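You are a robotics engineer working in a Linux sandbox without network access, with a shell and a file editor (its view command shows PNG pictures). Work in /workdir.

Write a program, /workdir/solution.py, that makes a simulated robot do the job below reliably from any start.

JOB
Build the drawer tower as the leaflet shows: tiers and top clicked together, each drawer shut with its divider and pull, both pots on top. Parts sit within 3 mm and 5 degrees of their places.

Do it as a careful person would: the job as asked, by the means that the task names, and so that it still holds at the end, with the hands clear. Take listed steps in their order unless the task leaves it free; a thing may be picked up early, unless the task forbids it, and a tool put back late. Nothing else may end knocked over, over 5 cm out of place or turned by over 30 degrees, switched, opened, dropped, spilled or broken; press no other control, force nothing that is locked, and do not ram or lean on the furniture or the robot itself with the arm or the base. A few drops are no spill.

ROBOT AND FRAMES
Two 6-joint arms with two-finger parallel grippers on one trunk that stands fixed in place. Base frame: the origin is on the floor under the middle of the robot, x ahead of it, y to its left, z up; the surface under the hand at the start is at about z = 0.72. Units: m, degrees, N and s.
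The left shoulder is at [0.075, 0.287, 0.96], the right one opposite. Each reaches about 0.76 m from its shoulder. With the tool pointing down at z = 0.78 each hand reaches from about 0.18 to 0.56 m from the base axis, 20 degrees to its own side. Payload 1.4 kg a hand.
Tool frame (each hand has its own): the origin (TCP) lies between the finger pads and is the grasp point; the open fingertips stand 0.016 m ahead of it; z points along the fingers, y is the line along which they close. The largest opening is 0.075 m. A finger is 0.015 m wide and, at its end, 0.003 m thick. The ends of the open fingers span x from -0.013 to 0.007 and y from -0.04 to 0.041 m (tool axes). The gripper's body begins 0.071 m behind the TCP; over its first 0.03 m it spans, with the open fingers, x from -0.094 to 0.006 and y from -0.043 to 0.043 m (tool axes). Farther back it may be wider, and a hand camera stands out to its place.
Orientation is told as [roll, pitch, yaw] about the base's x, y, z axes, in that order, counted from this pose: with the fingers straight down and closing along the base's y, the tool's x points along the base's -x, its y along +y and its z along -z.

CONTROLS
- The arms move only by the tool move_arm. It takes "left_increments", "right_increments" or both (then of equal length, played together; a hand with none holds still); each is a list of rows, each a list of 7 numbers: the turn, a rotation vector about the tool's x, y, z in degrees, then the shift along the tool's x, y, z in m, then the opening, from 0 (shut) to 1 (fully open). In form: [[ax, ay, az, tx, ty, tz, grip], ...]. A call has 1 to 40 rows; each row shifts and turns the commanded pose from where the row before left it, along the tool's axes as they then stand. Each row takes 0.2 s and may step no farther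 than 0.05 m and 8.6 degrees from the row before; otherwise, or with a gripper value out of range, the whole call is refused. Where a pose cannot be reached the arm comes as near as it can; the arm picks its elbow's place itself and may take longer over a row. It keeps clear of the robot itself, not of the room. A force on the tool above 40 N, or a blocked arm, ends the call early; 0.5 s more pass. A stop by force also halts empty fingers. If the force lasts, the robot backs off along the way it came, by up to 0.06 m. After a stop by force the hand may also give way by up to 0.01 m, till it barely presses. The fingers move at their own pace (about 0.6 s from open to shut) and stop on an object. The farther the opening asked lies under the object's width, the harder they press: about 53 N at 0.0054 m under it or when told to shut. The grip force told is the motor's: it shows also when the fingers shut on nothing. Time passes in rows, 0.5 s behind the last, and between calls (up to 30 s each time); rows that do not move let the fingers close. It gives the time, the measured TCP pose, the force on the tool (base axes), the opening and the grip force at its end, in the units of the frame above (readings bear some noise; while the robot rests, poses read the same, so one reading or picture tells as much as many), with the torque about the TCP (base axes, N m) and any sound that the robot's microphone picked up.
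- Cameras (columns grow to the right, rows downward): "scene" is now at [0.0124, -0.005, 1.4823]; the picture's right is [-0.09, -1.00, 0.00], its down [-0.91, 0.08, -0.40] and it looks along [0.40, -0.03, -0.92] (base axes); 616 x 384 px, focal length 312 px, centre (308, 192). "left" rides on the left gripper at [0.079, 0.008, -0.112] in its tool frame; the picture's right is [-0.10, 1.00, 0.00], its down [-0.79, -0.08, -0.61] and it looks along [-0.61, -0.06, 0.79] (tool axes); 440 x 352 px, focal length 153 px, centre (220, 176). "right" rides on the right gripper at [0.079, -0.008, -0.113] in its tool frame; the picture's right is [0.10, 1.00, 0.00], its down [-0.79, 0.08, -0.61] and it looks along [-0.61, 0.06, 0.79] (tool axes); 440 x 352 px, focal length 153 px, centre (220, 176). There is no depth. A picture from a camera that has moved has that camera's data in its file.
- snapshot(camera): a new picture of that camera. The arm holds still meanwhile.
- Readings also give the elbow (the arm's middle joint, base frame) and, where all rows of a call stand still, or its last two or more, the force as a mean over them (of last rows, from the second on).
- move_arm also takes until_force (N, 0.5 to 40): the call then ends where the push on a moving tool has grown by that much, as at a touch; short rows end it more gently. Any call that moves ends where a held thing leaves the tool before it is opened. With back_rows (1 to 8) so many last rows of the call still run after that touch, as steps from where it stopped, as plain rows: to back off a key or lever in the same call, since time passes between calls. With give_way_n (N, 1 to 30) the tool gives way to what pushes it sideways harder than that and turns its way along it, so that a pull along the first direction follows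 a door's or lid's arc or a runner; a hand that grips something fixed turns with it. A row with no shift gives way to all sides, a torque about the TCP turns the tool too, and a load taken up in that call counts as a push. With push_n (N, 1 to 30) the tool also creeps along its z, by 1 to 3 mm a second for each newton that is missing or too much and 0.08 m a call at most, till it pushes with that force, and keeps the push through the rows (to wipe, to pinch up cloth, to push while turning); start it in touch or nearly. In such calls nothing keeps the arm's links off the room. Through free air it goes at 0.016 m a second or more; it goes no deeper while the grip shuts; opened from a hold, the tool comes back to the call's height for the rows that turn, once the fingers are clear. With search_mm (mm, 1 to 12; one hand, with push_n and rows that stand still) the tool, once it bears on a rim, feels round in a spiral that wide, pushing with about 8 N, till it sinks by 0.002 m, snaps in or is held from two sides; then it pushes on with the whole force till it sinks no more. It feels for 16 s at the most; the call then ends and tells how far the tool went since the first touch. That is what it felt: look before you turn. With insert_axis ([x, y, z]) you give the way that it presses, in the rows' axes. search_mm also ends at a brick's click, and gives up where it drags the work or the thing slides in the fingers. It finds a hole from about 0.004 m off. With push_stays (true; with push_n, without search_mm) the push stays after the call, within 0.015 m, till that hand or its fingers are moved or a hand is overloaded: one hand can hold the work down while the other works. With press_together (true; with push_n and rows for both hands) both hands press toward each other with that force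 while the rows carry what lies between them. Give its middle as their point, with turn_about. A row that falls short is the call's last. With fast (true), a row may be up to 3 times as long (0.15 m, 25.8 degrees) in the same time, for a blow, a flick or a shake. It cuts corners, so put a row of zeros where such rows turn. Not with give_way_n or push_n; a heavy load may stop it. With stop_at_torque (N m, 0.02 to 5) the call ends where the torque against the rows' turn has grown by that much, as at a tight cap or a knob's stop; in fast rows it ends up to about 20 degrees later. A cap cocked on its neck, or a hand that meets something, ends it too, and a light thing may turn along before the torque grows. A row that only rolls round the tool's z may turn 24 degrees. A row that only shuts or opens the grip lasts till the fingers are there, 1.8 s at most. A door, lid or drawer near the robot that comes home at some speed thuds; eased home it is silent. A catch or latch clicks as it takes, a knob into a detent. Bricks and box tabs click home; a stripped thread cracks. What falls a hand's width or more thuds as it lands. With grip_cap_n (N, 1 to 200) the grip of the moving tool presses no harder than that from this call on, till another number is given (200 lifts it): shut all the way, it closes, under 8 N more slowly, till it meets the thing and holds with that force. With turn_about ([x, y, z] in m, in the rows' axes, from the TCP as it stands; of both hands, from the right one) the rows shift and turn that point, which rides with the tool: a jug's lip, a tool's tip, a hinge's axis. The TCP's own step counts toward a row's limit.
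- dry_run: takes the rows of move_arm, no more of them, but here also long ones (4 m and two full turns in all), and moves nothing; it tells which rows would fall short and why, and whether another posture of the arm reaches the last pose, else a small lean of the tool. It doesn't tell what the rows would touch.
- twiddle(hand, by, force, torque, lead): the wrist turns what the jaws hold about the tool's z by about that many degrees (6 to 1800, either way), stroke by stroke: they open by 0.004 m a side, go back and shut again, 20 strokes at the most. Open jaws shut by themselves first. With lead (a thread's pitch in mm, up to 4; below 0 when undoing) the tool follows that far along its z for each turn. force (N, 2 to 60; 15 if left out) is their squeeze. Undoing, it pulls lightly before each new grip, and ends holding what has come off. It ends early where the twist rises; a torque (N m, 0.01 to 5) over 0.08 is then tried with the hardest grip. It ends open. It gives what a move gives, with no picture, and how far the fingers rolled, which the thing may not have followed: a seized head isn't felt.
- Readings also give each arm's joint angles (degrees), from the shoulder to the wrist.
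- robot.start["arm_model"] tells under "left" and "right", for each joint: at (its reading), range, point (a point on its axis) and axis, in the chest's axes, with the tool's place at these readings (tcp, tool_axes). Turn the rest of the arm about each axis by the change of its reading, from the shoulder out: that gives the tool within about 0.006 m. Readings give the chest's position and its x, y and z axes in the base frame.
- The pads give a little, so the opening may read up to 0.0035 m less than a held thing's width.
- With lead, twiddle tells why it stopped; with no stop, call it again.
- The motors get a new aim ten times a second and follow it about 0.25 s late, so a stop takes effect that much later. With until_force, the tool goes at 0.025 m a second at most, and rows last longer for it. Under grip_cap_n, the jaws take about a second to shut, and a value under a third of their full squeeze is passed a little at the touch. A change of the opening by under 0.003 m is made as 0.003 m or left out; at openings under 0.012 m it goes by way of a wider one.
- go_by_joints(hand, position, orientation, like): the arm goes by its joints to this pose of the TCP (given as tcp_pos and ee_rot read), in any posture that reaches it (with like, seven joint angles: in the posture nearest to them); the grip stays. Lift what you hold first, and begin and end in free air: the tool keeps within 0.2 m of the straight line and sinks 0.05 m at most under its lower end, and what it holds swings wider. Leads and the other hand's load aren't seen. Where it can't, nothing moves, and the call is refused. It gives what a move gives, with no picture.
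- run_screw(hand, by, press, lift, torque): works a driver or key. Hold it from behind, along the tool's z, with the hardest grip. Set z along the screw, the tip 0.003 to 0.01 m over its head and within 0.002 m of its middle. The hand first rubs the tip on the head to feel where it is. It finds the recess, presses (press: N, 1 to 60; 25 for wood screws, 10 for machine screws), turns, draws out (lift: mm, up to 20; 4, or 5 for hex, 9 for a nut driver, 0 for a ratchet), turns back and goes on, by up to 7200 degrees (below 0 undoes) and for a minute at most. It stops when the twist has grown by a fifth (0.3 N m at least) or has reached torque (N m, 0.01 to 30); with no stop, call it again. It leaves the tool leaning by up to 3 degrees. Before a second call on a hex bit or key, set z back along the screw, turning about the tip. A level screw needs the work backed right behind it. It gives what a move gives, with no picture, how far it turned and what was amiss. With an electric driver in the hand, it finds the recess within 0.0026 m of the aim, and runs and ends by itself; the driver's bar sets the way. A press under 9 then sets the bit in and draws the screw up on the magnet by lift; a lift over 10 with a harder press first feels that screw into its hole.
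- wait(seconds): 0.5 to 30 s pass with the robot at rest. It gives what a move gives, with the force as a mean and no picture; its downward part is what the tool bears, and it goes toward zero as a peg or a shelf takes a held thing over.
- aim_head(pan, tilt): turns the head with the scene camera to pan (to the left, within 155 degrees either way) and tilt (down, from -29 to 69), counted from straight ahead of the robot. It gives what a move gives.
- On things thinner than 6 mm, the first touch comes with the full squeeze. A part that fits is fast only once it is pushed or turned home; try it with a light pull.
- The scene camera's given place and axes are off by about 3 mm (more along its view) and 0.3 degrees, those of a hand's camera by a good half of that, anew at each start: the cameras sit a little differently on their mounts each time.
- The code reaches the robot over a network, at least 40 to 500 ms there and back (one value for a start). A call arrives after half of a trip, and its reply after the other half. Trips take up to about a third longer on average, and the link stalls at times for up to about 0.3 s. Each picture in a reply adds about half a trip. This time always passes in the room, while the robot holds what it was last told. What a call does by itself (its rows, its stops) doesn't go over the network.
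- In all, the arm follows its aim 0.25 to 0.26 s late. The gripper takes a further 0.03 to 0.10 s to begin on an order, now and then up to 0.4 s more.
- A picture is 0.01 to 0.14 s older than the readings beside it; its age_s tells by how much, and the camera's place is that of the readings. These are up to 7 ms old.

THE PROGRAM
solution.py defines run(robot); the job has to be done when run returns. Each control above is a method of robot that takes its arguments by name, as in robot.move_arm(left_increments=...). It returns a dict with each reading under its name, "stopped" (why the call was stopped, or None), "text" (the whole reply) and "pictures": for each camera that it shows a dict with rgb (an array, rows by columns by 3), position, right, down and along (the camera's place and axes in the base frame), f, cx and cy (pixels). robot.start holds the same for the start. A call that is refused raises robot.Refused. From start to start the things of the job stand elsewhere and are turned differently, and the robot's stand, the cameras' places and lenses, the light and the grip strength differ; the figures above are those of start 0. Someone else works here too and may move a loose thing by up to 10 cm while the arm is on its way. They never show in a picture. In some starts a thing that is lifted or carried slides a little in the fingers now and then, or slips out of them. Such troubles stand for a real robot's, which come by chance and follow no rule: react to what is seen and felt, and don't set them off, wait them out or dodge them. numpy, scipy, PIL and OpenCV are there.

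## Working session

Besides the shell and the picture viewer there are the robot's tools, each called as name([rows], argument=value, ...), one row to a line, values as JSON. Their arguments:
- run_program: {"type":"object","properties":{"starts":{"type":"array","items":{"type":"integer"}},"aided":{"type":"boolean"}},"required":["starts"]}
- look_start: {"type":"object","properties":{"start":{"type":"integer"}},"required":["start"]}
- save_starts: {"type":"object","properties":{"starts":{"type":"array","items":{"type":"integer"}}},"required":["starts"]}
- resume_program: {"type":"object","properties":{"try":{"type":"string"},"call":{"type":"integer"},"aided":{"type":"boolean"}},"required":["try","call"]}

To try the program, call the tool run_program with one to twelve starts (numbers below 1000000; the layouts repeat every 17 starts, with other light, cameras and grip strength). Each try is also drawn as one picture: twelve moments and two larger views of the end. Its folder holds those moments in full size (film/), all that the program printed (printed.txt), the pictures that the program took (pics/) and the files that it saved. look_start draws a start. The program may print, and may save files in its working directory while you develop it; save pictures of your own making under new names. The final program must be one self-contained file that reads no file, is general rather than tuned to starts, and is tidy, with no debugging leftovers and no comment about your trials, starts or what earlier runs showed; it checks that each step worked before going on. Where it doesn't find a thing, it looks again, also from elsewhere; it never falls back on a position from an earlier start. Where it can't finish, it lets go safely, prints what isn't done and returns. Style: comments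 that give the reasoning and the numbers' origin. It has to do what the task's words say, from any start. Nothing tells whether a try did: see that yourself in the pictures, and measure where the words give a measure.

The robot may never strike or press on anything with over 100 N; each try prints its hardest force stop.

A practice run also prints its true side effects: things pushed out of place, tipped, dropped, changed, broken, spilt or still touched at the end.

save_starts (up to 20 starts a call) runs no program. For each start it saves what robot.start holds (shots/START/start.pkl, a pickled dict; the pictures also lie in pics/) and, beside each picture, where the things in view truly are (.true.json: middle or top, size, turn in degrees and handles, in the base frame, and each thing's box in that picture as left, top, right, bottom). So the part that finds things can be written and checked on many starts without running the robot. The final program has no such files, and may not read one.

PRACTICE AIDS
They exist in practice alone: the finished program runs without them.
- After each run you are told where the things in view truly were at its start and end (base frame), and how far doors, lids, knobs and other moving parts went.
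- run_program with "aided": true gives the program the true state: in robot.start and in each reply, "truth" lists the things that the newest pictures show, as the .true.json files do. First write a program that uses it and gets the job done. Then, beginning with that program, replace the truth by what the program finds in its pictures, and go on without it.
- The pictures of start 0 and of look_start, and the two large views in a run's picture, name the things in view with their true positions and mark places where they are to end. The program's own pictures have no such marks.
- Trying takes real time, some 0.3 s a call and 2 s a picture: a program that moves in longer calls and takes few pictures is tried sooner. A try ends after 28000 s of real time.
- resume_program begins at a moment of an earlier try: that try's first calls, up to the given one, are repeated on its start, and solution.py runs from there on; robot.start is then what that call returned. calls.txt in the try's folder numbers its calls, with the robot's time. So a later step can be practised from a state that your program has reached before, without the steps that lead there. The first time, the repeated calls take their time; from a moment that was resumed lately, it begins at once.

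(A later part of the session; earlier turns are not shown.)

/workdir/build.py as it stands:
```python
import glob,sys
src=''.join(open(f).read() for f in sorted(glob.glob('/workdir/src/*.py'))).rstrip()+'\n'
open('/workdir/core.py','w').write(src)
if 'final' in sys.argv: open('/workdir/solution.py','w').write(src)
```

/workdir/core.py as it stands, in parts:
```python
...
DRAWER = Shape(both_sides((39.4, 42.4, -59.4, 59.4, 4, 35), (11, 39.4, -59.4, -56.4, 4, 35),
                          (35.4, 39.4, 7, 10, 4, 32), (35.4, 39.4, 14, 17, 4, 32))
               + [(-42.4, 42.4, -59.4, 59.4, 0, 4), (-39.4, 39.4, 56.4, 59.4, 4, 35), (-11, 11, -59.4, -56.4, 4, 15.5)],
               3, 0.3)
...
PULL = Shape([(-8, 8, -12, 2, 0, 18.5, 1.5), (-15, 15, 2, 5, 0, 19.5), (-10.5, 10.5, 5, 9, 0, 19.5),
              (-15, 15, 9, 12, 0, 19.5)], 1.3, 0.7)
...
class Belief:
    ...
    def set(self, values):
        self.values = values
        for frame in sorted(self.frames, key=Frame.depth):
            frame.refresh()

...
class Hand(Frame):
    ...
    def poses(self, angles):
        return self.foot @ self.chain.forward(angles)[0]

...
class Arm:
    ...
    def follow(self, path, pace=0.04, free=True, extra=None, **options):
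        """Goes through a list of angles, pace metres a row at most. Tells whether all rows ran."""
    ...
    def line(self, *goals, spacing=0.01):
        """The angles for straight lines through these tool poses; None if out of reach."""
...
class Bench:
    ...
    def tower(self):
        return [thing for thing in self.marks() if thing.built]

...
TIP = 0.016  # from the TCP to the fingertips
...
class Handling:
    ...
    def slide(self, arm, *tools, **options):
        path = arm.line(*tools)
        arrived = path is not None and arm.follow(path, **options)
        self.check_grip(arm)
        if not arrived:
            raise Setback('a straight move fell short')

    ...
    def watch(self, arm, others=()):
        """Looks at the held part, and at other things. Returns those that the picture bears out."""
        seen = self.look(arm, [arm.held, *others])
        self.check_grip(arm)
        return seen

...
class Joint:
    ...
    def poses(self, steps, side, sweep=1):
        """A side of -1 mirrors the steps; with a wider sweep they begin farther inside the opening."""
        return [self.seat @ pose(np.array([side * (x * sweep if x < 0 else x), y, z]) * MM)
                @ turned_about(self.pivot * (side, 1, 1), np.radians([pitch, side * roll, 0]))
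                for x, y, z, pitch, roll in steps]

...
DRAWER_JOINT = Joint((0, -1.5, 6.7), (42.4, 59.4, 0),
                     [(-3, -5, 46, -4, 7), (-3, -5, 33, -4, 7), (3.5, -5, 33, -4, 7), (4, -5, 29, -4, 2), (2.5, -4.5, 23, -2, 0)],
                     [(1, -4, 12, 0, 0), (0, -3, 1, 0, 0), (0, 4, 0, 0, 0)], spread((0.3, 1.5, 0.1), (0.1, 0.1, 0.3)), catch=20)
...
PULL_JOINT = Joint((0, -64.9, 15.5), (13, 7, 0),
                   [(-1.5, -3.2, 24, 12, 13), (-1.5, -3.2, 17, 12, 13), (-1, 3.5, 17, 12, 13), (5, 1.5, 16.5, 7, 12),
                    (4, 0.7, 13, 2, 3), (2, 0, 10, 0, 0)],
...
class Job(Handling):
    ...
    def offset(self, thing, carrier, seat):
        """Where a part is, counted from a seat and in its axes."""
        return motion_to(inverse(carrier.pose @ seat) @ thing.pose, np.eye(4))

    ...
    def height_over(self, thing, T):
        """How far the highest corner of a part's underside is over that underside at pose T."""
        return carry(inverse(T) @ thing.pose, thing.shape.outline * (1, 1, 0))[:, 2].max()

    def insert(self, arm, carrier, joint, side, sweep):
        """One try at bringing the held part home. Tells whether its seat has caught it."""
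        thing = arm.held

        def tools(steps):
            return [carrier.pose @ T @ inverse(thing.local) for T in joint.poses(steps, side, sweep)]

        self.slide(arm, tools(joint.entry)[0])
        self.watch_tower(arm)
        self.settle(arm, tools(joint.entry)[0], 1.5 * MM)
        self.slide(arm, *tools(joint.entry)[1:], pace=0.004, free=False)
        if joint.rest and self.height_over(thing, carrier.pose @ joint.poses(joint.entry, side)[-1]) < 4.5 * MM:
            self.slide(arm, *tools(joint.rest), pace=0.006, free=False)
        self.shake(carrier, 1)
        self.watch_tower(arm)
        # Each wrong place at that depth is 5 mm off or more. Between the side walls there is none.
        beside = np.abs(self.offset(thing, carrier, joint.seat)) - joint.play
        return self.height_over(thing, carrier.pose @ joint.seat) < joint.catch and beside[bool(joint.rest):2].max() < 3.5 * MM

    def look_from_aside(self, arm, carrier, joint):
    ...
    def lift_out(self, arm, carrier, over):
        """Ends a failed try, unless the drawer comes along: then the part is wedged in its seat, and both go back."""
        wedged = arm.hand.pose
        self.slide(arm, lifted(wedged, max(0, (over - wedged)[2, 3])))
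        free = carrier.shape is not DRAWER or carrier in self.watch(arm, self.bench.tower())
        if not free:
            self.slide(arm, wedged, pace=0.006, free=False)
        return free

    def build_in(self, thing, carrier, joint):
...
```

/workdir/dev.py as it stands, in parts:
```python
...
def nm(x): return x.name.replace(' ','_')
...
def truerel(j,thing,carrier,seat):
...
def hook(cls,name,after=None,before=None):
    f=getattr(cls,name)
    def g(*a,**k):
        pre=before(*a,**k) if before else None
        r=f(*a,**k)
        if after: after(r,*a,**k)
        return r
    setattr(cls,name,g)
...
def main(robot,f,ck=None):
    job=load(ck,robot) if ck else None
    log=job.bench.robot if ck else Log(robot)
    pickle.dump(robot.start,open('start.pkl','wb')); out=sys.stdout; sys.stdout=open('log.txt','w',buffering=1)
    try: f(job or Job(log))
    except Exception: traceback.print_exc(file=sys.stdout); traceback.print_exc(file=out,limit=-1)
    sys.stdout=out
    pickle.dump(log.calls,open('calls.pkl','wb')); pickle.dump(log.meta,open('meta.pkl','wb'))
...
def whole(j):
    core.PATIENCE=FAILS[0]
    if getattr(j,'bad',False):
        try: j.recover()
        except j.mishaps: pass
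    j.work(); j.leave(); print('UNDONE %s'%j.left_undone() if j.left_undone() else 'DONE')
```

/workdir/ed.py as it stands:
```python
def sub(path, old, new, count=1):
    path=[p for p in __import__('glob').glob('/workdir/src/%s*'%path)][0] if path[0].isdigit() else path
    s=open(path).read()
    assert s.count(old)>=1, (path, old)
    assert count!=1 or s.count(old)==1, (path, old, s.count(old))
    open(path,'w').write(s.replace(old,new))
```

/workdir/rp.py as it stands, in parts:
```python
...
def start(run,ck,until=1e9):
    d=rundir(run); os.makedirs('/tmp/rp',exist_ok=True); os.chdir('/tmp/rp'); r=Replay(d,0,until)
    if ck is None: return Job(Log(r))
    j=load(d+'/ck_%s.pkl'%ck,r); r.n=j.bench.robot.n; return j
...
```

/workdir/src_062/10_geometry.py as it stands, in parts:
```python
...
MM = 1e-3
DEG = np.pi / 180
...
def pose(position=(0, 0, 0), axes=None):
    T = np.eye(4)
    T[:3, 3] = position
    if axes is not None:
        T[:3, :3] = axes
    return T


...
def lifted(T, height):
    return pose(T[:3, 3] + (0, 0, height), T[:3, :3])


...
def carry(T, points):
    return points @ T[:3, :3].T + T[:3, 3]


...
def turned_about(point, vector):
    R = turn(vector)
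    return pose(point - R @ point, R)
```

View /workdir/v/a.png

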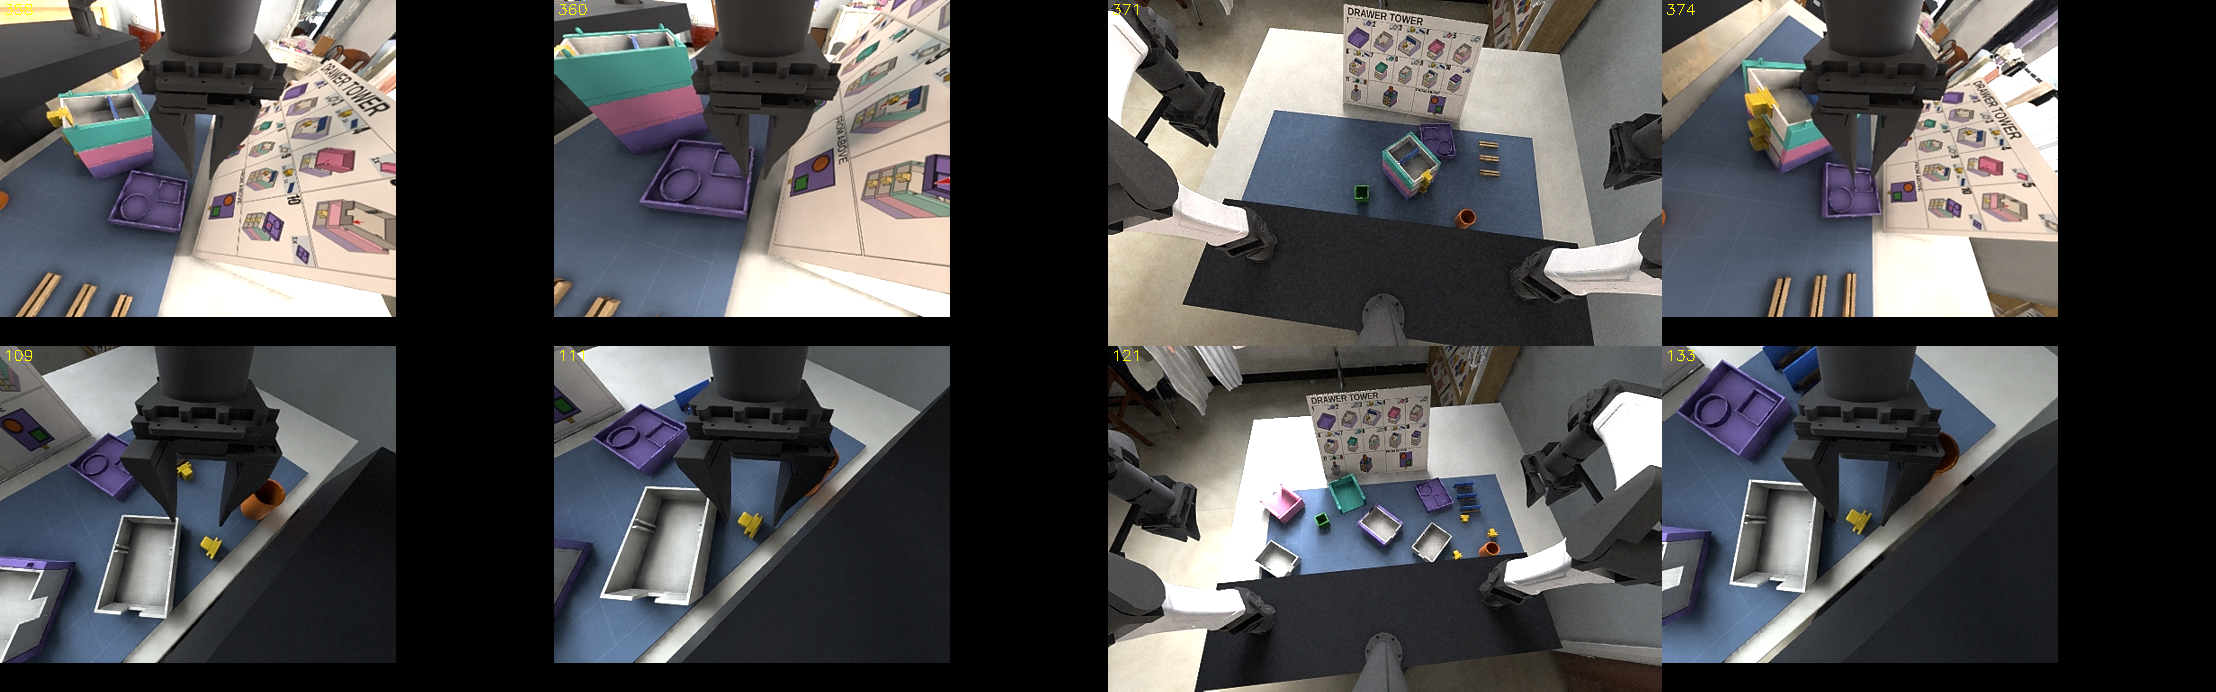

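```bash
cd /workdir && cp -r src src_067 && python3 - <<'E'
from ed import sub
sub('80','''    def insert(self, arm, carrier, joint, side, sweep):''','''    def is_in(self, thing, carrier, joint, place, height):
        """Whether a part is less than so high over a place in a joint, and not beside it. Each wrong
        place at that depth is 5 mm off or more; between the side walls there is none."""
        beside = (np.abs(self.offset(thing, carrier, place)) - joint.play)[bool(joint.rest):2]
        return self.height_over(thing, carrier.pose @ place) < height and beside.max() < 3.5 * MM

    def insert(self, arm, carrier, joint, side, sweep):''')
sub('80','''        if joint.rest and self.height_over(thing, carrier.pose @ joint.poses(joint.entry, side)[-1]) < 4.5 * MM:''',
'''        if joint.rest and self.is_in(thing, carrier, joint, joint.poses(joint.entry, side)[-1], 4.5 * MM):''')
sub('80','''        # Each wrong place at that depth is 5 mm off or more. Between the side walls there is none.
        beside = np.abs(self.offset(thing, carrier, joint.seat)) - joint.play
        return self.height_over(thing, carrier.pose @ joint.seat) < joint.catch and beside[bool(joint.rest):2].max() < 3.5 * MM
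''','''        return self.is_in(thing, carrier, joint, joint.seat, joint.catch)
''')
sub('80','''        """Ends a failed try, unless the drawer comes along: then the part is wedged in its seat, and both go back."""
        wedged = arm.hand.pose
        self.slide(arm, lifted(wedged, max(0, (over - wedged)[2, 3])))
        free = carrier.shape is not DRAWER or carrier in self.watch(arm, self.bench.tower())
        if not free:
            self.slide(arm, wedged, pace=0.006, free=False)
        return free
''','''        """Ends a failed try, and tells whether the part came free. If the drawer comes along, both go back.
        With a pull, the tapered finger may be what is wedged, in the notch; rocking sideways frees that."""
        wedged = arm.hand.pose
        rocked = [turned_about(carry(wedged, TIP * Z), angle * DEG * carrier.pose[:3, 1]) @ wedged for angle in (10, -10, 0)]
        for way_back in [rocked] * 2 * (arm.held.shape is PULL) + [[]]:
            self.slide(arm, lifted(wedged, max(0, (over - wedged)[2, 3])))
            if carrier.shape is not DRAWER or carrier in self.watch(arm, self.bench.tower()):
                return True
            self.slide(arm, wedged, *way_back, pace=0.006, free=False)
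        return False
''')
sub('80','[(-1.5, -3.2, 24, 12, 13), (-1.5, -3.2, 17, 12, 13),','[(-1.5, -2.8, 24, 12, 13), (-1.5, -2.8, 17, 12, 13),')
E
python3 build.py; grep -n "def moved\|def turned_about\|def motion_to\|def lifted" -A4 src/10_geometry.py
```

```text
55:def moved(T, motion):
56-    return pose(T[:3, 3] + motion[:3], turn(motion[3:]) @ T[:3, :3])
57-
58-
59:def lifted(T, height):
60-    return pose(T[:3, 3] + (0, 0, height), T[:3, :3])
61-
62-
63:def motion_to(goal, T):
64-    return np.r_[goal[:3, 3] - T[:3, 3], turn_of(goal[:3, :3] @ T[:3, :3].T)]
65-
66-
67-def distances(poses, T):
--
117:def turned_about(point, vector):
118-    R = turn(vector)
119-    return pose(point - R @ point, R)
120-
121-
```

```bash
cd /workdir && python3 - <<'E'
from ed import sub
sub('80','''        wedged = arm.hand.pose
        rocked = [turned_about(carry(wedged, TIP * Z), angle * DEG * carrier.pose[:3, 1]) @ wedged for angle in (10, -10, 0)]
        for way_back in [rocked] * 2 * (arm.held.shape is PULL) + [[]]:
''','''        wedged, is_pull = arm.hand.pose, arm.held.shape is PULL
        rocked = [turned_about(carry(wedged, TIP * Z), angle * DEG * carrier.pose[:3, 1]) @ wedged for angle in (10, -10, 0)]
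        for _ in range(3 if is_pull else 1):
''')
sub('80','''            self.slide(arm, wedged, *way_back, pace=0.006, free=False)
''','''            self.slide(arm, wedged, pace=0.006, free=False)
            if is_pull:
                arm.follow(arm.line(*rocked) or [], pace=0.006, free=False)
''')
E
python3 build.py
cat > jam.py <<'E'
"""dev: the whole job, with each pull's first try made too far out"""
from dev import *
import copy
import drop2; drop2.P=dict.fromkeys(drop2.P,0)
DONE=set(); RNG=np.random.default_rng(1)
_ins=Job.insert
def insert(j,arm,c,joint,side,sweep):
    t=arm.held
    if t.shape is PULL and id(t) not in DONE:
        DONE.add(id(t)); k=copy.copy(joint); e=RNG.uniform(3,5.5); hard=RNG.random()<.5
        k.entry=[(x,y-e*(i<2),z,p,r) for i,(x,y,z,p,r) in enumerate(joint.entry)]+joint.rest*hard
        print('DROP-like: entry %.1f mm out'%e,'hard'*hard); joint=k
    return _ins(j,arm,c,joint,side,sweep)
Job.insert=insert
N=[0]
hook(Job,'lift_out',lambda r,j,arm,c,o:print('!! lift_out',nm(arm.held),'free' if r else 'WEDGED','calls',j.bench.robot.n-N[0],truerel(j,c,c.carrier,DRAWER_JOINT.seat) if c.shape is DRAWER else ''),lambda j,*a:N.__setitem__(0,j.bench.robot.n))
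def jamming(j):
    global RNG
    RNG=np.random.default_rng(int(abs(j.bench.robot.start['right_tcp_pos'][0]*1e4+j.bench.head.pose[0,3]*1e5))); whole(j)
E
cat > solution.py <<'E'
import sys; sys.path.insert(0,'/workdir')
from jam import *
FAILS[0]=8
def run(robot): main(robot,jamming,None)
E
```

```text
(no output)
```

run_program(starts=[502,500,510,1,3,6,8,11], aided=true)

```text
start 502: the program ran to its end; ended at 803 s after 479 calls; force stops 0; side effects: none; picture: runs/072_start502/film.png
truly, at the start (base frame, m): drawer tier middle [0.596, 0.001, 0.751], turned -107.0 degrees; drawer pull middle [0.32, -0.155, 0.736], turned -6.0 degrees; small drawer middle [0.375, 0.2, 0.743], turned -94.0 degrees; drawer divider middle [0.585, -0.28, 0.741], turned -90.0 degrees; drawer pull middle [0.298, -0.25, 0.736], turned 124.0 degrees; small drawer middle [0.403, -0.066, 0.743], turned -89.0 degrees; drawer divider middle [0.533, -0.28, 0.741], turned -90.0 degrees; drawer divider middle [0.481, -0.28, 0.741], turned -90.0 degrees; drawer pull middle [0.345, -0.283, 0.736], turned 105.0 degrees; small drawer middle [0.405, 0.395, 0.743], turned -138.0 degrees; pen cup middle [0.434, -0.178, 0.756], turned -3.0 degrees; clip pot middle [0.456, 0.073, 0.743], turned -111.0 degrees; drawer tier middle [0.569, 0.362, 0.751], turned -88.0 degrees; drawer tier middle [0.52, 0.186, 0.751], turned 82.0 degrees; top tray middle [0.545, -0.14, 0.736], turned -94.0 degrees; work board middle [0.46, 0.02, 0.727], turned -90.0 degrees
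truly, at the end (base frame, m): drawer tier middle [0.378, -0.016, 0.751], turned -46.0 degrees; drawer pull middle [0.33, -0.064, 0.757], turned -46.0 degrees; small drawer middle [0.377, -0.018, 0.75], turned -46.0 degrees; drawer pull middle [0.33, -0.063, 0.802], turned -46.0 degrees; small drawer middle [0.377, -0.018, 0.795], turned -46.0 degrees; drawer pull middle [0.33, -0.064, 0.846], turned -46.0 degrees; small drawer middle [0.377, -0.018, 0.839], turned -46.0 degrees; pen cup middle [0.383, 0.018, 0.898], turned -3.0 degrees; clip pot middle [0.371, -0.051, 0.885], turned -135.0 degrees; drawer tier middle [0.378, -0.016, 0.795], turned -46.0 degrees; drawer tier middle [0.378, -0.016, 0.839], turned -46.0 degrees; top tray middle [0.378, -0.016, 0.869], turned -46.0 degrees

start 500: the program ran to its end; ended at 850 s after 488 calls; force stops 0; side effects: none; picture: runs/072_start500/film.png
truly, at the start (base frame, m): drawer tier middle [0.43, 0.02, 0.751], turned -90.0 degrees; drawer pull middle [0.322, -0.204, 0.736], turned 60.0 degrees; small drawer middle [0.275, 0.2, 0.743], turned -94.0 degrees; drawer divider middle [0.485, -0.28, 0.741], turned -90.0 degrees; drawer pull middle [0.292, -0.256, 0.736], turned -81.0 degrees; small drawer middle [0.271, -0.016, 0.743], turned 34.0 degrees; drawer divider middle [0.433, -0.28, 0.741], turned -90.0 degrees; drawer divider middle [0.381, -0.28, 0.741], turned -90.0 degrees; drawer pull middle [0.186, -0.317, 0.736], turned -33.0 degrees; small drawer middle [0.222, 0.399, 0.743], turned -4.0 degrees; pen cup middle [0.215, -0.197, 0.756], turned 2.0 degrees; clip pot middle [0.257, 0.106, 0.743], turned -82.0 degrees; drawer tier middle [0.453, 0.426, 0.751], turned 103.0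 degrees; drawer tier middle [0.468, 0.179, 0.751], turned -109.0 degrees; top tray middle [0.463, -0.112, 0.736], turned 98.0 degrees; work board middle [0.36, 0.02, 0.727], turned -90.0 degrees
truly, at the end (base frame, m): drawer tier middle [0.341, -0.022, 0.751], turned -45.0 degrees; drawer pull middle [0.293, -0.069, 0.757], turned -45.0 degrees; small drawer middle [0.34, -0.023, 0.75], turned -45.0 degrees; drawer pull middle [0.294, -0.07, 0.802], turned -45.0 degrees; small drawer middle [0.34, -0.024, 0.795], turned -45.0 degrees; drawer pull middle [0.294, -0.07, 0.846], turned -45.0 degrees; small drawer middle [0.34, -0.023, 0.839], turned -45.0 degrees; pen cup middle [0.347, 0.012, 0.898], turned 7.0 degrees; clip pot middle [0.336, -0.057, 0.885], turned -45.0 degrees; drawer tier middle [0.341, -0.022, 0.795], turned -45.0 degrees; drawer tier middle [0.341, -0.022, 0.839], turned -45.0 degrees; top tray middle [0.341, -0.022, 0.869], turned -45.0 degrees

start 510: the program ran to its end; ended at 835 s after 538 calls; force stops 0; side effects: none; picture: runs/072_start510/film.png
truly, at the start (base frame, m): drawer tier middle [0.399, -0.083, 0.751], turned -9.0 degrees; drawer pull middle [0.336, -0.334, 0.736], turned -94.0 degrees; small drawer middle [0.229, 0.146, 0.743], turned 134.0 degrees; drawer divider middle [0.48, -0.366, 0.741], turned -90.0 degrees; drawer pull middle [0.273, -0.417, 0.736], turned 90.0 degrees; small drawer middle [0.251, -0.12, 0.743], turned -86.0 degrees; drawer divider middle [0.428, -0.366, 0.741], turned -90.0 degrees; drawer divider middle [0.376, -0.366, 0.741], turned -90.0 degrees; drawer pull middle [0.208, -0.275, 0.736], turned 106.0 degrees; small drawer middle [0.246, 0.327, 0.743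], turned -35.0 degrees; pen cup middle [0.204, -0.377, 0.756], turned -73.0 degrees; clip pot middle [0.286, -0.001, 0.743], turned 94.0 degrees; drawer tier middle [0.467, 0.332, 0.751], turned 136.0 degrees; drawer tier middle [0.479, 0.089, 0.751], turned -70.0 degrees; top tray middle [0.449, -0.24, 0.736], turned -74.0 degrees; work board middle [0.356, -0.066, 0.727], turned -90.0 degrees
truly, at the end (base frame, m): drawer tier middle [0.341, -0.022, 0.751], turned -46.0 degrees; drawer pull middle [0.294, -0.07, 0.802], turned -45.0 degrees; small drawer middle [0.34, -0.024, 0.795], turned -45.0 degrees; drawer pull middle [0.294, -0.07, 0.846], turned -45.0 degrees; small drawer middle [0.34, -0.024, 0.75], turned -46.0 degrees; drawer pull middle [0.294, -0.07, 0.757], turned -46.0 degrees; small drawer middle [0.34, -0.024, 0.839], turned -45.0 degrees; pen cup middle [0.348, 0.012, 0.898], turned 60.0 degrees; clip pot middle [0.335, -0.056, 0.885], turned 45.0 degrees; drawer tier middle [0.341, -0.022, 0.795], turned -45.0 degrees; drawer tier middle [0.341, -0.022, 0.839], turned -45.0 degrees; top tray middle [0.341, -0.022, 0.869], turned -45.0 degrees

start 1: the program ran to its end; ended at 780 s after 471 calls; force stops 0; side effects: none; picture: runs/072_start1/film.png
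truly, at the start (base frame, m): drawer tier middle [0.428, -0.024, 0.751], turned -89.0 degrees; drawer pull middle [0.296, -0.273, 0.736], turned 97.0 degrees; small drawer middle [0.311, 0.165, 0.743], turned 35.0 degrees; drawer divider middle [0.491, -0.323, 0.741], turned -89.0 degrees; drawer pull middle [0.199, -0.228, 0.736], turned -104.0 degrees; small drawer middle [0.255, -0.084, 0.743], turned -85.0 degrees; drawer divider middle [0.439, -0.324, 0.741], turned -89.0 degrees; drawer divider middle [0.387, -0.325, 0.741], turned -89.0 degrees; drawer pull middle [0.308, -0.373, 0.736], turned 168.0 degrees; small drawer middle [0.226, 0.316, 0.743], turned 169.0 degrees; pen cup middle [0.286, -0.184, 0.756], turned -69.0 degrees; clip pot middle [0.31, 0.048, 0.743], turned 12.0 degrees; drawer tier middle [0.466, 0.338, 0.751], turned 29.0 degrees; drawer tier middle [0.492, 0.112, 0.751], turned 84.0 degrees; top tray middle [0.486, -0.184, 0.736], turned 37.0 degrees; work board middle [0.358, -0.026, 0.727], turned -89.0 degrees
truly, at the end (base frame, m): drawer tier middle [0.354, -0.039, 0.751], turned -45.0 degrees; drawer pull middle [0.307, -0.087, 0.757], turned -45.0 degrees; small drawer middle [0.353, -0.041, 0.75], turned -45.0 degrees; drawer divider middle [0.362, -0.032, 0.84], turned 135.0 degrees; drawer pull middle [0.308, -0.087, 0.802], turned -45.0 degrees; small drawer middle [0.353, -0.041, 0.839], turned -45.0 degrees; drawer pull middle [0.308, -0.087, 0.846], turned -45.0 degrees; small drawer middle [0.353, -0.041, 0.795], turned -45.0 degrees; pen cup middle [0.36, -0.006, 0.898], turned -114.0 degrees; clip pot middle [0.348, -0.074, 0.885], turned 45.0 degrees; drawer tier middle [0.354, -0.039, 0.795], turned -45.0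 degrees; drawer tier middle [0.354, -0.039, 0.839], turned -45.0 degrees; top tray middle [0.354, -0.039, 0.869], turned -45.0 degrees

start 3: the program ran to its end; ended at 788 s after 482 calls; force stops 0; side effects: none; picture: runs/072_start3/film.png
truly, at the start (base frame, m): drawer tier middle [0.48, -0.08, 0.751], turned -90.0 degrees; drawer pull middle [0.297, -0.324, 0.736], turned -65.0 degrees; small drawer middle [0.296, 0.156, 0.743], turned -134.0 degrees; drawer divider middle [0.535, -0.38, 0.741], turned -90.0 degrees; drawer pull middle [0.286, -0.411, 0.736], turned -28.0 degrees; small drawer middle [0.305, -0.135, 0.743], turned -86.0 degrees; drawer divider middle [0.483, -0.38, 0.741], turned -90.0 degrees; drawer divider middle [0.431, -0.38, 0.741], turned -90.0 degrees; drawer pull middle [0.377, -0.267, 0.736], turned 31.0 degrees; small drawer middle [0.302, 0.328, 0.743], turned 159.0 degrees; pen cup middle [0.247, -0.253, 0.756], turned 140.0 degrees; clip pot middle [0.358, -0.037, 0.743], turned 63.0 degrees; drawer tier middle [0.534, 0.246, 0.751], turned -152.0 degrees; drawer tier middle [0.495, 0.075, 0.751], turned -86.0 degrees; top tray middle [0.545, -0.22, 0.736], turned -111.0 degrees; work board middle [0.41, -0.08, 0.727], turned -90.0 degrees
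truly, at the end (base frame, m): drawer tier middle [0.339, -0.022, 0.751], turned -46.0 degrees; drawer pull middle [0.291, -0.069, 0.802], turned -46.0 degrees; small drawer middle [0.338, -0.023, 0.795], turned -46.0 degrees; drawer pull middle [0.291, -0.069, 0.846], turned -46.0 degrees; small drawer middle [0.338, -0.023, 0.75], turned -46.0 degrees; drawer pull middle [0.291, -0.068, 0.757], turned -46.0 degrees; small drawer middle [0.339, -0.024, 0.839], turned -46.0 degrees; pen cup middle [0.346, 0.011, 0.898], turned 94.0 degrees; clip pot middle [0.333, -0.056, 0.885], turned -47.0 degrees; drawer tier middle [0.339, -0.022, 0.795], turned -46.0 degrees; drawer tier middle [0.339, -0.022, 0.839], turned -46.0 degrees; top tray middle [0.339, -0.022, 0.869], turned -46.0 degrees

start 6: the program ran to its end; ended at 739 s after 475 calls; force stops 0; side effects: none; picture: runs/072_start6/film.png
truly, at the start (base frame, m): drawer tier middle [0.483, -0.01, 0.751], turned -90.0 degrees; drawer pull middle [0.275, -0.36, 0.736], turned 34.0 degrees; small drawer middle [0.327, 0.169, 0.743], turned -94.0 degrees; drawer divider middle [0.541, -0.31, 0.741], turned -90.0 degrees; drawer pull middle [0.348, -0.187, 0.736], turned -57.0 degrees; small drawer middle [0.309, -0.067, 0.743], turned -86.0 degrees; drawer divider middle [0.489, -0.31, 0.741], turned -90.0 degrees; drawer divider middle [0.437, -0.31, 0.741], turned -90.0 degrees; drawer pull middle [0.354, -0.318, 0.736], turned -67.0 degrees; small drawer middle [0.314, 0.366, 0.743], turned -71.0 degrees; pen cup middle [0.364, -0.249, 0.756], turned 17.0 degrees; clip pot middle [0.301, 0.055, 0.743], turned 100.0 degrees; drawer tier middle [0.502, 0.317, 0.751], turned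 28.0 degrees; drawer tier middle [0.494, 0.111, 0.751], turned -94.0 degrees; top tray middle [0.53, -0.147, 0.736], turned -173.0 degrees; work board middle [0.413, -0.011, 0.727], turned -90.0 degrees
truly, at the end (base frame, m): drawer tier middle [0.355, -0.029, 0.751], turned -42.0 degrees; drawer pull middle [0.311, -0.079, 0.846], turned -41.0 degrees; small drawer middle [0.354, -0.03, 0.75], turned -41.0 degrees; drawer pull middle [0.311, -0.079, 0.757], turned -41.0 degrees; small drawer middle [0.355, -0.03, 0.795], turned -41.0 degrees; drawer pull middle [0.312, -0.08, 0.802], turned -41.0 degrees; small drawer middle [0.354, -0.03, 0.839], turned -41.0 degrees; pen cup middle [0.359, 0.006, 0.898], turned 21.0 degrees; clip pot middle [0.352, -0.063, 0.885], turned 49.0 degrees; drawer tier middle [0.355, -0.029, 0.795], turned -41.0 degrees; drawer tier middle [0.355, -0.029, 0.839], turned -41.0 degrees; top tray middle [0.355, -0.029, 0.869], turned -41.0 degrees

start 8: the program ran to its end; ended at 762 s after 447 calls; force stops 0; side effects: none; picture: runs/072_start8/film.png
truly, at the start (base frame, m): drawer tier middle [0.535, -0.092, 0.751], turned 95.0 degrees; drawer pull middle [0.298, -0.208, 0.736], turned 115.0 degrees; small drawer middle [0.325, 0.1, 0.743], turned -94.0 degrees; drawer divider middle [0.535, -0.38, 0.741], turned -90.0 degrees; drawer pull middle [0.3, -0.382, 0.736], turned 63.0 degrees; small drawer middle [0.296, -0.044, 0.743], turned -1.0 degrees; drawer divider middle [0.483, -0.38, 0.741], turned -90.0 degrees; drawer divider middle [0.431, -0.38, 0.741], turned -90.0 degrees; drawer pull middle [0.291, -0.284, 0.736], turned 38.0 degrees; small drawer middle [0.349, 0.287, 0.743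], turned 56.0 degrees; pen cup middle [0.389, -0.244, 0.756], turned -2.0 degrees; clip pot middle [0.408, -0.025, 0.743], turned -64.0 degrees; drawer tier middle [0.519, 0.324, 0.751], turned 139.0 degrees; drawer tier middle [0.509, 0.129, 0.751], turned 161.0 degrees; top tray middle [0.54, -0.24, 0.736], turned -15.0 degrees; work board middle [0.41, -0.08, 0.727], turned -90.0 degrees
truly, at the end (base frame, m): drawer tier middle [0.339, -0.044, 0.751], turned -46.0 degrees; drawer pull middle [0.29, -0.09, 0.757], turned -46.0 degrees; small drawer middle [0.338, -0.045, 0.75], turned -46.0 degrees; drawer divider middle [0.347, -0.036, 0.84], turned 134.0 degrees; drawer pull middle [0.292, -0.091, 0.846], turned -46.0 degrees; small drawer middle [0.338, -0.045, 0.839], turned -46.0 degrees; drawer pull middle [0.291, -0.09, 0.802], turned -46.0 degrees; small drawer middle [0.338, -0.045, 0.795], turned -46.0 degrees; pen cup middle [0.346, -0.01, 0.898], turned -3.0 degrees; clip pot middle [0.334, -0.077, 0.885], turned -46.0 degrees; drawer tier middle [0.339, -0.044, 0.795], turned -46.0 degrees; drawer tier middle [0.339, -0.044, 0.839], turned -46.0 degrees; top tray middle [0.339, -0.044, 0.869], turned -46.0 degrees

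start 11: the program ran to its end; ended at 724 s after 437 calls; force stops 0; side effects: none; picture: runs/072_start11/film.png
truly, at the start (base frame, m): drawer tier middle [0.518, 0.03, 0.751], turned -91.0 degrees; drawer pull middle [0.329, -0.319, 0.736], turned -27.0 degrees; small drawer middle [0.367, 0.232, 0.743], turned -172.0 degrees; drawer divider middle [0.57, -0.27, 0.741], turned -91.0 degrees; drawer pull middle [0.424, -0.258, 0.736], turned -111.0 degrees; small drawer middle [0.343, -0.023, 0.743], turned -87.0 degrees; drawer divider middle [0.518, -0.27, 0.741], turned -91.0 degrees; drawer divider middle [0.466, -0.269, 0.741], turned -91.0 degrees; drawer pull middle [0.29, -0.206, 0.736], turned -8.0 degrees; small drawer middle [0.377, 0.382, 0.743], turned -24.0 degrees; pen cup middle [0.326, -0.15, 0.756], turned -145.0 degrees; clip pot middle [0.361, 0.13, 0.743], turned 80.0 degrees; drawer tier middle [0.632, 0.357, 0.751], turned -40.0 degrees; drawer tier middle [0.544, 0.176, 0.751], turned -37.0 degrees; top tray middle [0.515, -0.124, 0.736], turned 146.0 degrees; work board middle [0.448, 0.031, 0.727], turned -91.0 degrees
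truly, at the end (base frame, m): drawer tier middle [0.361, -0.015, 0.751], turned -46.0 degrees; drawer pull middle [0.313, -0.061, 0.846], turned -45.0 degrees; small drawer middle [0.36, -0.016, 0.75], turned -46.0 degrees; drawer pull middle [0.313, -0.062, 0.802], turned -46.0 degrees; small drawer middle [0.359, -0.016, 0.795], turned -46.0 degrees; drawer pull middle [0.313, -0.062, 0.757], turned -46.0 degrees; small drawer middle [0.359, -0.016, 0.839], turned -45.0 degrees; pen cup middle [0.367, 0.019, 0.898], turned 35.0 degrees; clip pot middle [0.355, -0.049, 0.885], turned 44.0 degrees; drawer tier middle [0.361, -0.015, 0.795], turned -46.0 degrees; drawer tier middle [0.361, -0.015, 0.839], turned -46.0 degrees; top tray middle [0.361, -0.015, 0.869], turned -46.0 degrees
```

```bash
cd /workdir && cp sol_067.py solution.py; for d in runs/072_start*; do echo "## $d"; grep -E 'DROP|insert pull|lift_out|SETBACK|FAILED|DONE' $d/log.txt | sed 's/  */ /g' | cut -c1-140; done
```

```text
## runs/072_start1
DROP-like: entry 4.6 mm out 
 insert pull 1 FAILED [ 6.3 -6.1 15. -1. -0.7 -0. ] true [ 4.9 -6.5 16.2 0. ] tilt 1
!! lift_out pull free calls 2 true [ 1.4 0.1 -0.2 0. ] tilt 0
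 insert pull 1 OK [-0.5 0.3 -0.7 -0.5 0.2 -0.1] true [ 0. -0.2 0.2 0. ] tilt 1
DROP-like: entry 4.4 mm out 
 insert pull 1 FAILED [ 0.5 -7.5 9.4 -1.2 0.6 -0.4] true [ 0.7 -6.5 9.2 -2. ] tilt 1
!! lift_out pull free calls 2 true [1.4 0.1 0.8 0. ] tilt 0
 insert pull -1 OK [-0.1 -0.2 -0.6 -0.7 0.1 0.3] true [ 0. -0.2 -0.8 -1. ] tilt 1
DROP-like: entry 4.1 mm out hard
 insert pull 1 FAILED [ 0.8 -6.4 6.4 -1.1 -0.5 -0.1] true [ 1.4 -5.8 8.2 0. ] tilt 1
!! lift_out pull free calls 2 true [ 0.7 -2. 0.8 0. ] tilt 0
 insert pull -1 OK [ 0. -0. -1.1 0. 0. 0.3] true [ 0. -0.2 -0.8 0. ] tilt 0
DONE
## runs/072_start11
DROP-like: entry 5.3 mm out hard
 insert pull 1 FAILED [-3.3 -6.8 5.8 -1.3 0.2 -0. ] true [-2.1 -6.5 6.2 0. ] tilt 3
!! lift_out pull free calls 2 true [-0.7 -0.6 -0.2 0. ] tilt 0
 insert pull -1 OK [ 0.2 0.4 -0. -0.5 -0.1 0.4] true [ 0. -0.2 0.2 0. ] tilt 3
DROP-like: entry 5.3 mm out hard
 insert pull 1 FAILED [-1. -7.2 1. -1.6 0.1 -0.6] true [-1.4 -7.2 0.2 -1. ] tilt 1
!! lift_out pull free calls 2 true [ 0.7 -0.6 0.8 -1. ] tilt 0
 insert pull -1 OK [ 0.5 0.4 -0.2 -0.3 -0.5 -0. ] true [ 0.4 0.6 -0.8 0. ] tilt 1
DROP-like: entry 5.0 mm out 
 insert pull 1 FAILED [ 5.1 -6.2 12.7 -0.8 -0.7 -0.2] true [ 4.1 -7.2 13.2 0. ] tilt 1
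!! lift_out pull free calls 2 true [0. 0.1 0.8 0. ] tilt 0
 insert pull -1 OK [ 0.7 0.7 -1.1 -0.3 -0.3 0.3] true [-0.3 -0.2 -0.8 0. ] tilt 1
DONE
## runs/072_start3
DROP-like: entry 4.9 mm out 
 insert pull 1 FAILED [ 5.4 -6.6 9.8 -1.3 -0.9 -0.7] true [ 3.5 -6.5 11.2 -1. ] tilt 2
!! lift_out pull free calls 6 true [ 0.7 0.8 -0.2 0. ] tilt 0
 insert pull 1 OK [ 0.4 0. -0.6 -0.6 -0. -0.5] true [-0.7 0.6 0.2 0. ] tilt 0
DROP-like: entry 3.5 mm out hard
 insert pull 1 FAILED [ 4.3 -6.7 7.6 -1.4 -0.8 -0.2] true [ 4.8 -6.4 8.2 0. ] tilt 1
!! lift_out pull free calls 6 true [-0.7 -0.6 0.8 0. ] tilt 0
 insert pull -1 OK [ 1. -0. -0.6 -1.1 -0. 0.3] true [ 1.1 -0.1 -0.8 0. ] tilt 1
DROP-like: entry 4.7 mm out 
 insert pull 1 FAILED [ 1.6 -6.6 11.6 -1.5 0.4 0.2] true [ 0.5 -6.5 13.2 0. ] tilt 2
!! lift_out pull free calls 2 true [0. 0.1 0.8 0. ] tilt 0
 insert pull -1 OK [ 0.2 0.4 -1.7 -0.3 0. 0.5] true [-0.3 -0.2 -0.8 0. ] tilt 0
DONE
## runs/072_start500
DROP-like: entry 4.1 mm out hard
 insert pull 1 FAILED [ 3.9 -6.8 8.4 -1.3 -0.8 -0.2] true [ 3.5 -6.5 8.2 0. ] tilt 2
!! lift_out pull free calls 6 true [ 0. -1.3 -0.2 0. ] tilt 0
 insert pull 1 OK [-0.1 0.1 13.9 -0.2 0.4 0.7] true [ 0.7 0.6 14.2 1. ] tilt 1
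DROP-like: entry 4.7 mm out hard
 insert pull 1 FAILED [-0.9 -7.5 1.9 -1.7 0.2 -0.6] true [-0. -7.2 2.2 -1. ] tilt 2
!! lift_out pull free calls 2 true [ 0.7 -0.6 0.8 0. ] tilt 0
 insert pull -1 OK [ 0.1 0.1 -0.8 -0.1 -0.2 0.3] true [-0. -0.2 -0.8 0. ] tilt 0
 insert teal_tier 1 FAILED [ 3.7 1.2 6. -0.3 -0.8 -0.2] true [2.8 1.4 7. 0. ] tilt 1
!! lift_out teal_tier free calls 1 
DROP-like: entry 4.4 mm out hard
 insert pull 1 FAILED [ 0.9 -6.8 2. -1.7 -0.2 0.1] true [-0. -7.2 2.2 0. ] tilt 2
!! lift_out pull free calls 2 true [ 0.7 -2. 0.8 0. ] tilt 0
 insert pull -1 OK [ 0.9 0.6 -1.1 -0.3 -0.2 0.1] true [ 0. -0.2 -0.8 0. ] tilt 0
SETBACK n=456 the pen cup has been moved ['advance', 'build_in', 'fetch', 'take', 'travel_to', 'travel', 'go', 'look_out']
DONE
## runs/072_start502
DROP-like: entry 3.4 mm out 
 insert pull 1 FAILED [ 4.7 -6.8 8.4 -1.4 -1. -0.3] true [ 4.2 -5.8 9.2 -1. ] tilt 2
!! lift_out pull free calls 6 true [-0.7 -2. -0.2 0. ] tilt 0
 insert pull -1 OK [ 1.1 0.2 -1. -0.3 -0.2 0.6] true [0.7 0.6 0.2 0. ] tilt 1
DROP-like: entry 5.0 mm out 
 insert pull 1 FAILED [ 4.7 -6.2 15.2 -1.2 -0.4 -0.7] true [ 7.6 -6.4 16.2 0. ] tilt 1
!! lift_out pull free calls 2 true [-0.7 -0.6 0.8 0. ] tilt 0
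 insert pull -1 OK [ 0.2 0.3 -0.5 -0.4 -0.2 0.1] true [ 0.4 0.6 -0.8 0. ] tilt 0
DROP-like: entry 4.8 mm out 
 insert pull 1 FAILED [ 4. -6.3 15.1 -1.1 -0.8 -0.4] true [ 5.5 -7.1 16.2 -1. ] tilt 1
!! lift_out pull free calls 2 true [1.4 0.1 0.8 0. ] tilt 0
 insert pull -1 OK [-0.8 0.4 -1.8 -0.3 -0.1 0.4] true [ 1.1 -0.1 -0.8 0. ] tilt 2
DONE
## runs/072_start510
SETBACK n=51 the purple tier has been moved ['advance', 'set_base', 'clear_away', 'put_down', 'travel_to', 'travel', 'go', 'look_out']
DROP-like: entry 4.5 mm out hard
 insert pull 1 FAILED [ 1.8 -5.8 11.8 -1.2 -0.7 -1.6] true [ 3. -5.9 13.2 -2. ] tilt 1
!! lift_out pull free calls 10 true [ 0. 0.1 -0.2 0. ] tilt 0
 insert pull -1 OK [ 0.4 -0.1 -0.6 -0.2 -0.1 1. ] true [ 0. -0.2 0.2 0. ] tilt 0
 insert divider 1 FAILED [-3.4 3. 29.8 0.3 0.7 0.5] true [-3.8 2.8 30.5 1. ] tilt 1
!! lift_out divider free calls 2 true [ 1.4 0.1 -0.2 0. ] tilt 0
DROP-like: entry 4.0 mm out 
 insert pull 1 FAILED [ 1.6 -7. 9. -1.8 0.3 -0.5] true [ 1.4 -7.2 8.2 -1. ] tilt 2
!! lift_out pull free calls 2 true [ 0.7 -0.6 0.8 0. ] tilt 0
 insert pull -1 OK [-0.1 0.4 -0.6 -0.8 -0.2 0. ] true [ 0. -0.2 -0.8 0. ] tilt 0
DROP-like: entry 3.9 mm out 
 insert pull 1 FAILED [ 1.4 -6.9 8.2 -1.4 0.2 -0.4] true [ 1.4 -7.2 8.2 -1. ] tilt 1
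!! lift_out pull free calls 2 true [1.4 0.1 0.8 0. ] tilt 0
 insert pull -1 OK [-0.1 0.6 -1.1 -0.6 -0.5 0.1] true [ 0.7 0.6 -0.8 0. ] tilt 0
 insert clip_pot 1 FAILED [ 1. 0.2 4.8 -0.2 -0.2 0.3] true [0.5 0.4 4.5 0. ] tilt 0
!! lift_out clip_pot free calls 1 
DONE
## runs/072_start6
DROP-like: entry 3.3 mm out hard
 insert pull 1 FAILED [-0.9 -6.9 0.6 -1.7 0.3 -0.7] true [ 1.4 -7.2 2.2 0. ] tilt 2
!! lift_out pull free calls 2 true [ 0. -1.3 -0.2 0. ] tilt 0
 insert pull -1 OK [-0.9 -0.3 -1.6 -0.1 -0.1 -0.3] true [ 0.7 -0.9 0.2 0. ] tilt 0
 insert pink_tier 1 FAILED [ 2.8 1.4 6.8 0.2 -0.4 0.5] true [4.2 1.4 7. 1. ] tilt 1
!! lift_out pink_tier free calls 1 
DROP-like: entry 3.1 mm out 
 insert pull 1 FAILED [ 5.2 -6.9 12.5 -0.9 -0.1 0.3] true [ 5.1 -6.6 12.2 0. ] tilt 1
!! lift_out pull free calls 2 true [-0. 0.1 0.8 0. ] tilt 0
 insert pull -1 OK [ 0.6 0. -0.6 -0.5 -0.3 0.2] true [-0.4 0.6 -0.8 0. ] tilt 0
SETBACK n=262 the teal tier has been moved ['advance', 'build_in', 'fetch', 'take', 'travel_to', 'travel', 'go', 'look_out']
DROP-like: entry 3.9 mm out 
 insert pull 1 FAILED [ 1.4 -6.7 10.2 -1.3 0.4 -0.1] true [ 2.1 -6.5 10.2 0. ] tilt 2
!! lift_out pull free calls 2 true [-0. 0.1 0.8 0. ] tilt 0
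 insert pull -1 OK [ 0.5 0.4 -0.8 -0.6 0. 0.2] true [ 1.4 -0.2 -0.8 0. ] tilt 1
 insert clip_pot -1 FAILED [ 1.9 -3.1 21.6 -3.2 -2.6 -2.7] true [ 1.6 -5. 7.5 -2. ] tilt 18
!! lift_out clip_pot free calls 1 
 insert clip_pot -1 FAILED [ 6. -8.9 22.9 -3.8 -2.2 0.5] true [ 5.7 -10.7 11.5 1. ] tilt 16
!! lift_out clip_pot free calls 1 
DONE
## runs/072_start8
DROP-like: entry 3.9 mm out 
 insert pull 1 FAILED [-0.4 -7.1 0.7 -1.4 -0.3 -0.7] true [-0. -7.2 2.2 0. ] tilt 1
!! lift_out pull free calls 2 true [ 0. 0.1 -0.2 0. ] tilt 0
 insert pull 1 OK [ 1.2 -0. -2.8 -0.4 1.3 -0.2] true [-0.7 0.6 0.2 0. ] tilt 0
DROP-like: entry 3.3 mm out hard
 insert pull 1 FAILED [ 0.7 -7. 0.4 -1.4 -0.3 -0.4] true [-0. -7.2 0.2 0. ] tilt 2
!! lift_out pull free calls 2 true [0. 0.1 0.8 0. ] tilt 0
 insert pull -1 OK [ 0.9 0. -0.7 -0.6 -0. 0.2] true [ 1.1 -0.1 -0.8 1. ] tilt 1
DROP-like: entry 5.3 mm out 
 insert pull 1 FAILED [ 2.6 -6.4 13.2 -0.6 -0.2 -0.5] true [ 3.4 -6.5 14.2 -1. ] tilt 1
!! lift_out pull free calls 2 true [-0.7 -0.6 0.8 0. ] tilt 0
 insert pull -1 OK [-0.6 0.6 -1.1 -0.3 -0.4 0.1] true [ 0.4 0.6 -0.8 0. ] tilt 1
DONE
```

```bash
cd /workdir && awk '/STEP clip_pot/,/STEP pen_cup/' runs/072_start6/log.txt | sed 's/  */ /g' | cut -c1-200
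```

```text
STEP clip_pot [0.296 0.052] n=401
 look 406 0.1s top_tray:46/0.98/0.85 teal_tier:61/0.92/0.95 pink_tier:67/1.00/1.00 purple_tier:65/1.00/1.00
 grasp clip_pot left skew [ 0. -14.] [ 0. 8. 33.] x [ 0. -0.9 0.5] w 39.2 n=412
 look 415 0.2s top_tray:43/1.00/0.88 LOST:clip_pot LOST:teal_tier LOST:pink_tier LOST:purple_tier
 look 418 0.2s top_tray:70/0.93/0.83 LOST:clip_pot LOST:teal_tier LOST:pink_tier LOST:purple_tier
 look 423 0.3s top_tray:65/0.89/0.80 LOST:clip_pot LOST:teal_tier LOST:pink_tier LOST:purple_tier JUMP purple_tier [-1. -3.4 -0. 0. -0. 2.9]
 insert clip_pot -1 FAILED [ 1.9 -3.1 21.6 -3.2 -2.6 -2.7] true [ 1.6 -5. 7.5 -2. ] tilt 18
!! lift_out clip_pot free calls 1 
 look 426 0.3s top_tray:55/0.96/0.72 LOST:clip_pot LOST:teal_tier LOST:pink_tier LOST:purple_tier JUMP purple_tier [-2.6 2.3 -0. 0. -0. -0.1]
 look 429 0.2s top_tray:50/0.94/0.90 LOST:clip_pot LOST:teal_tier LOST:pink_tier LOST:purple_tier
 look 434 0.2s top_tray:45/0.93/0.81 LOST:clip_pot LOST:teal_tier LOST:pink_tier LOST:purple_tier
 insert clip_pot -1 FAILED [ 6. -8.9 22.9 -3.8 -2.2 0.5] true [ 5.7 -10.7 11.5 1. ] tilt 16
!! lift_out clip_pot free calls 1 
 look 437 0.2s top_tray:42/1.00/0.95 LOST:clip_pot LOST:teal_tier LOST:pink_tier LOST:purple_tier
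 look 440 0.3s clip_pot:65/1.00/0.79 top_tray:51/1.00/0.93 LOST:teal_tier LOST:pink_tier LOST:purple_tier JUMP clip_pot [ -7.3 0.1 6.8 0.1 -20.2 0.1]
 look 445 0.2s clip_pot:45/0.84/0.74 top_tray:62/0.94/0.90 LOST:teal_tier LOST:pink_tier LOST:purple_tier
 insert clip_pot -2 OK [-0.4 0.9 1.9 0.3 0.2 0.1] true [-0.6 1.1 0.5 0. ] tilt 0
 look 448 0.1s top_tray:93/0.88/0.87 clip_pot:59/0.93/0.84 LOST:teal_tier LOST:pink_tier LOST:purple_tier
 built clip_pot [ 0.2 0.1 -0. 0. 0. -0.4] true [0. 0.4 0.5 0. ] tilt 0
== checkpoint s13 call 448 t=679 real 900
STEP pen_cup [ 0.36 -0.25] n=449
```

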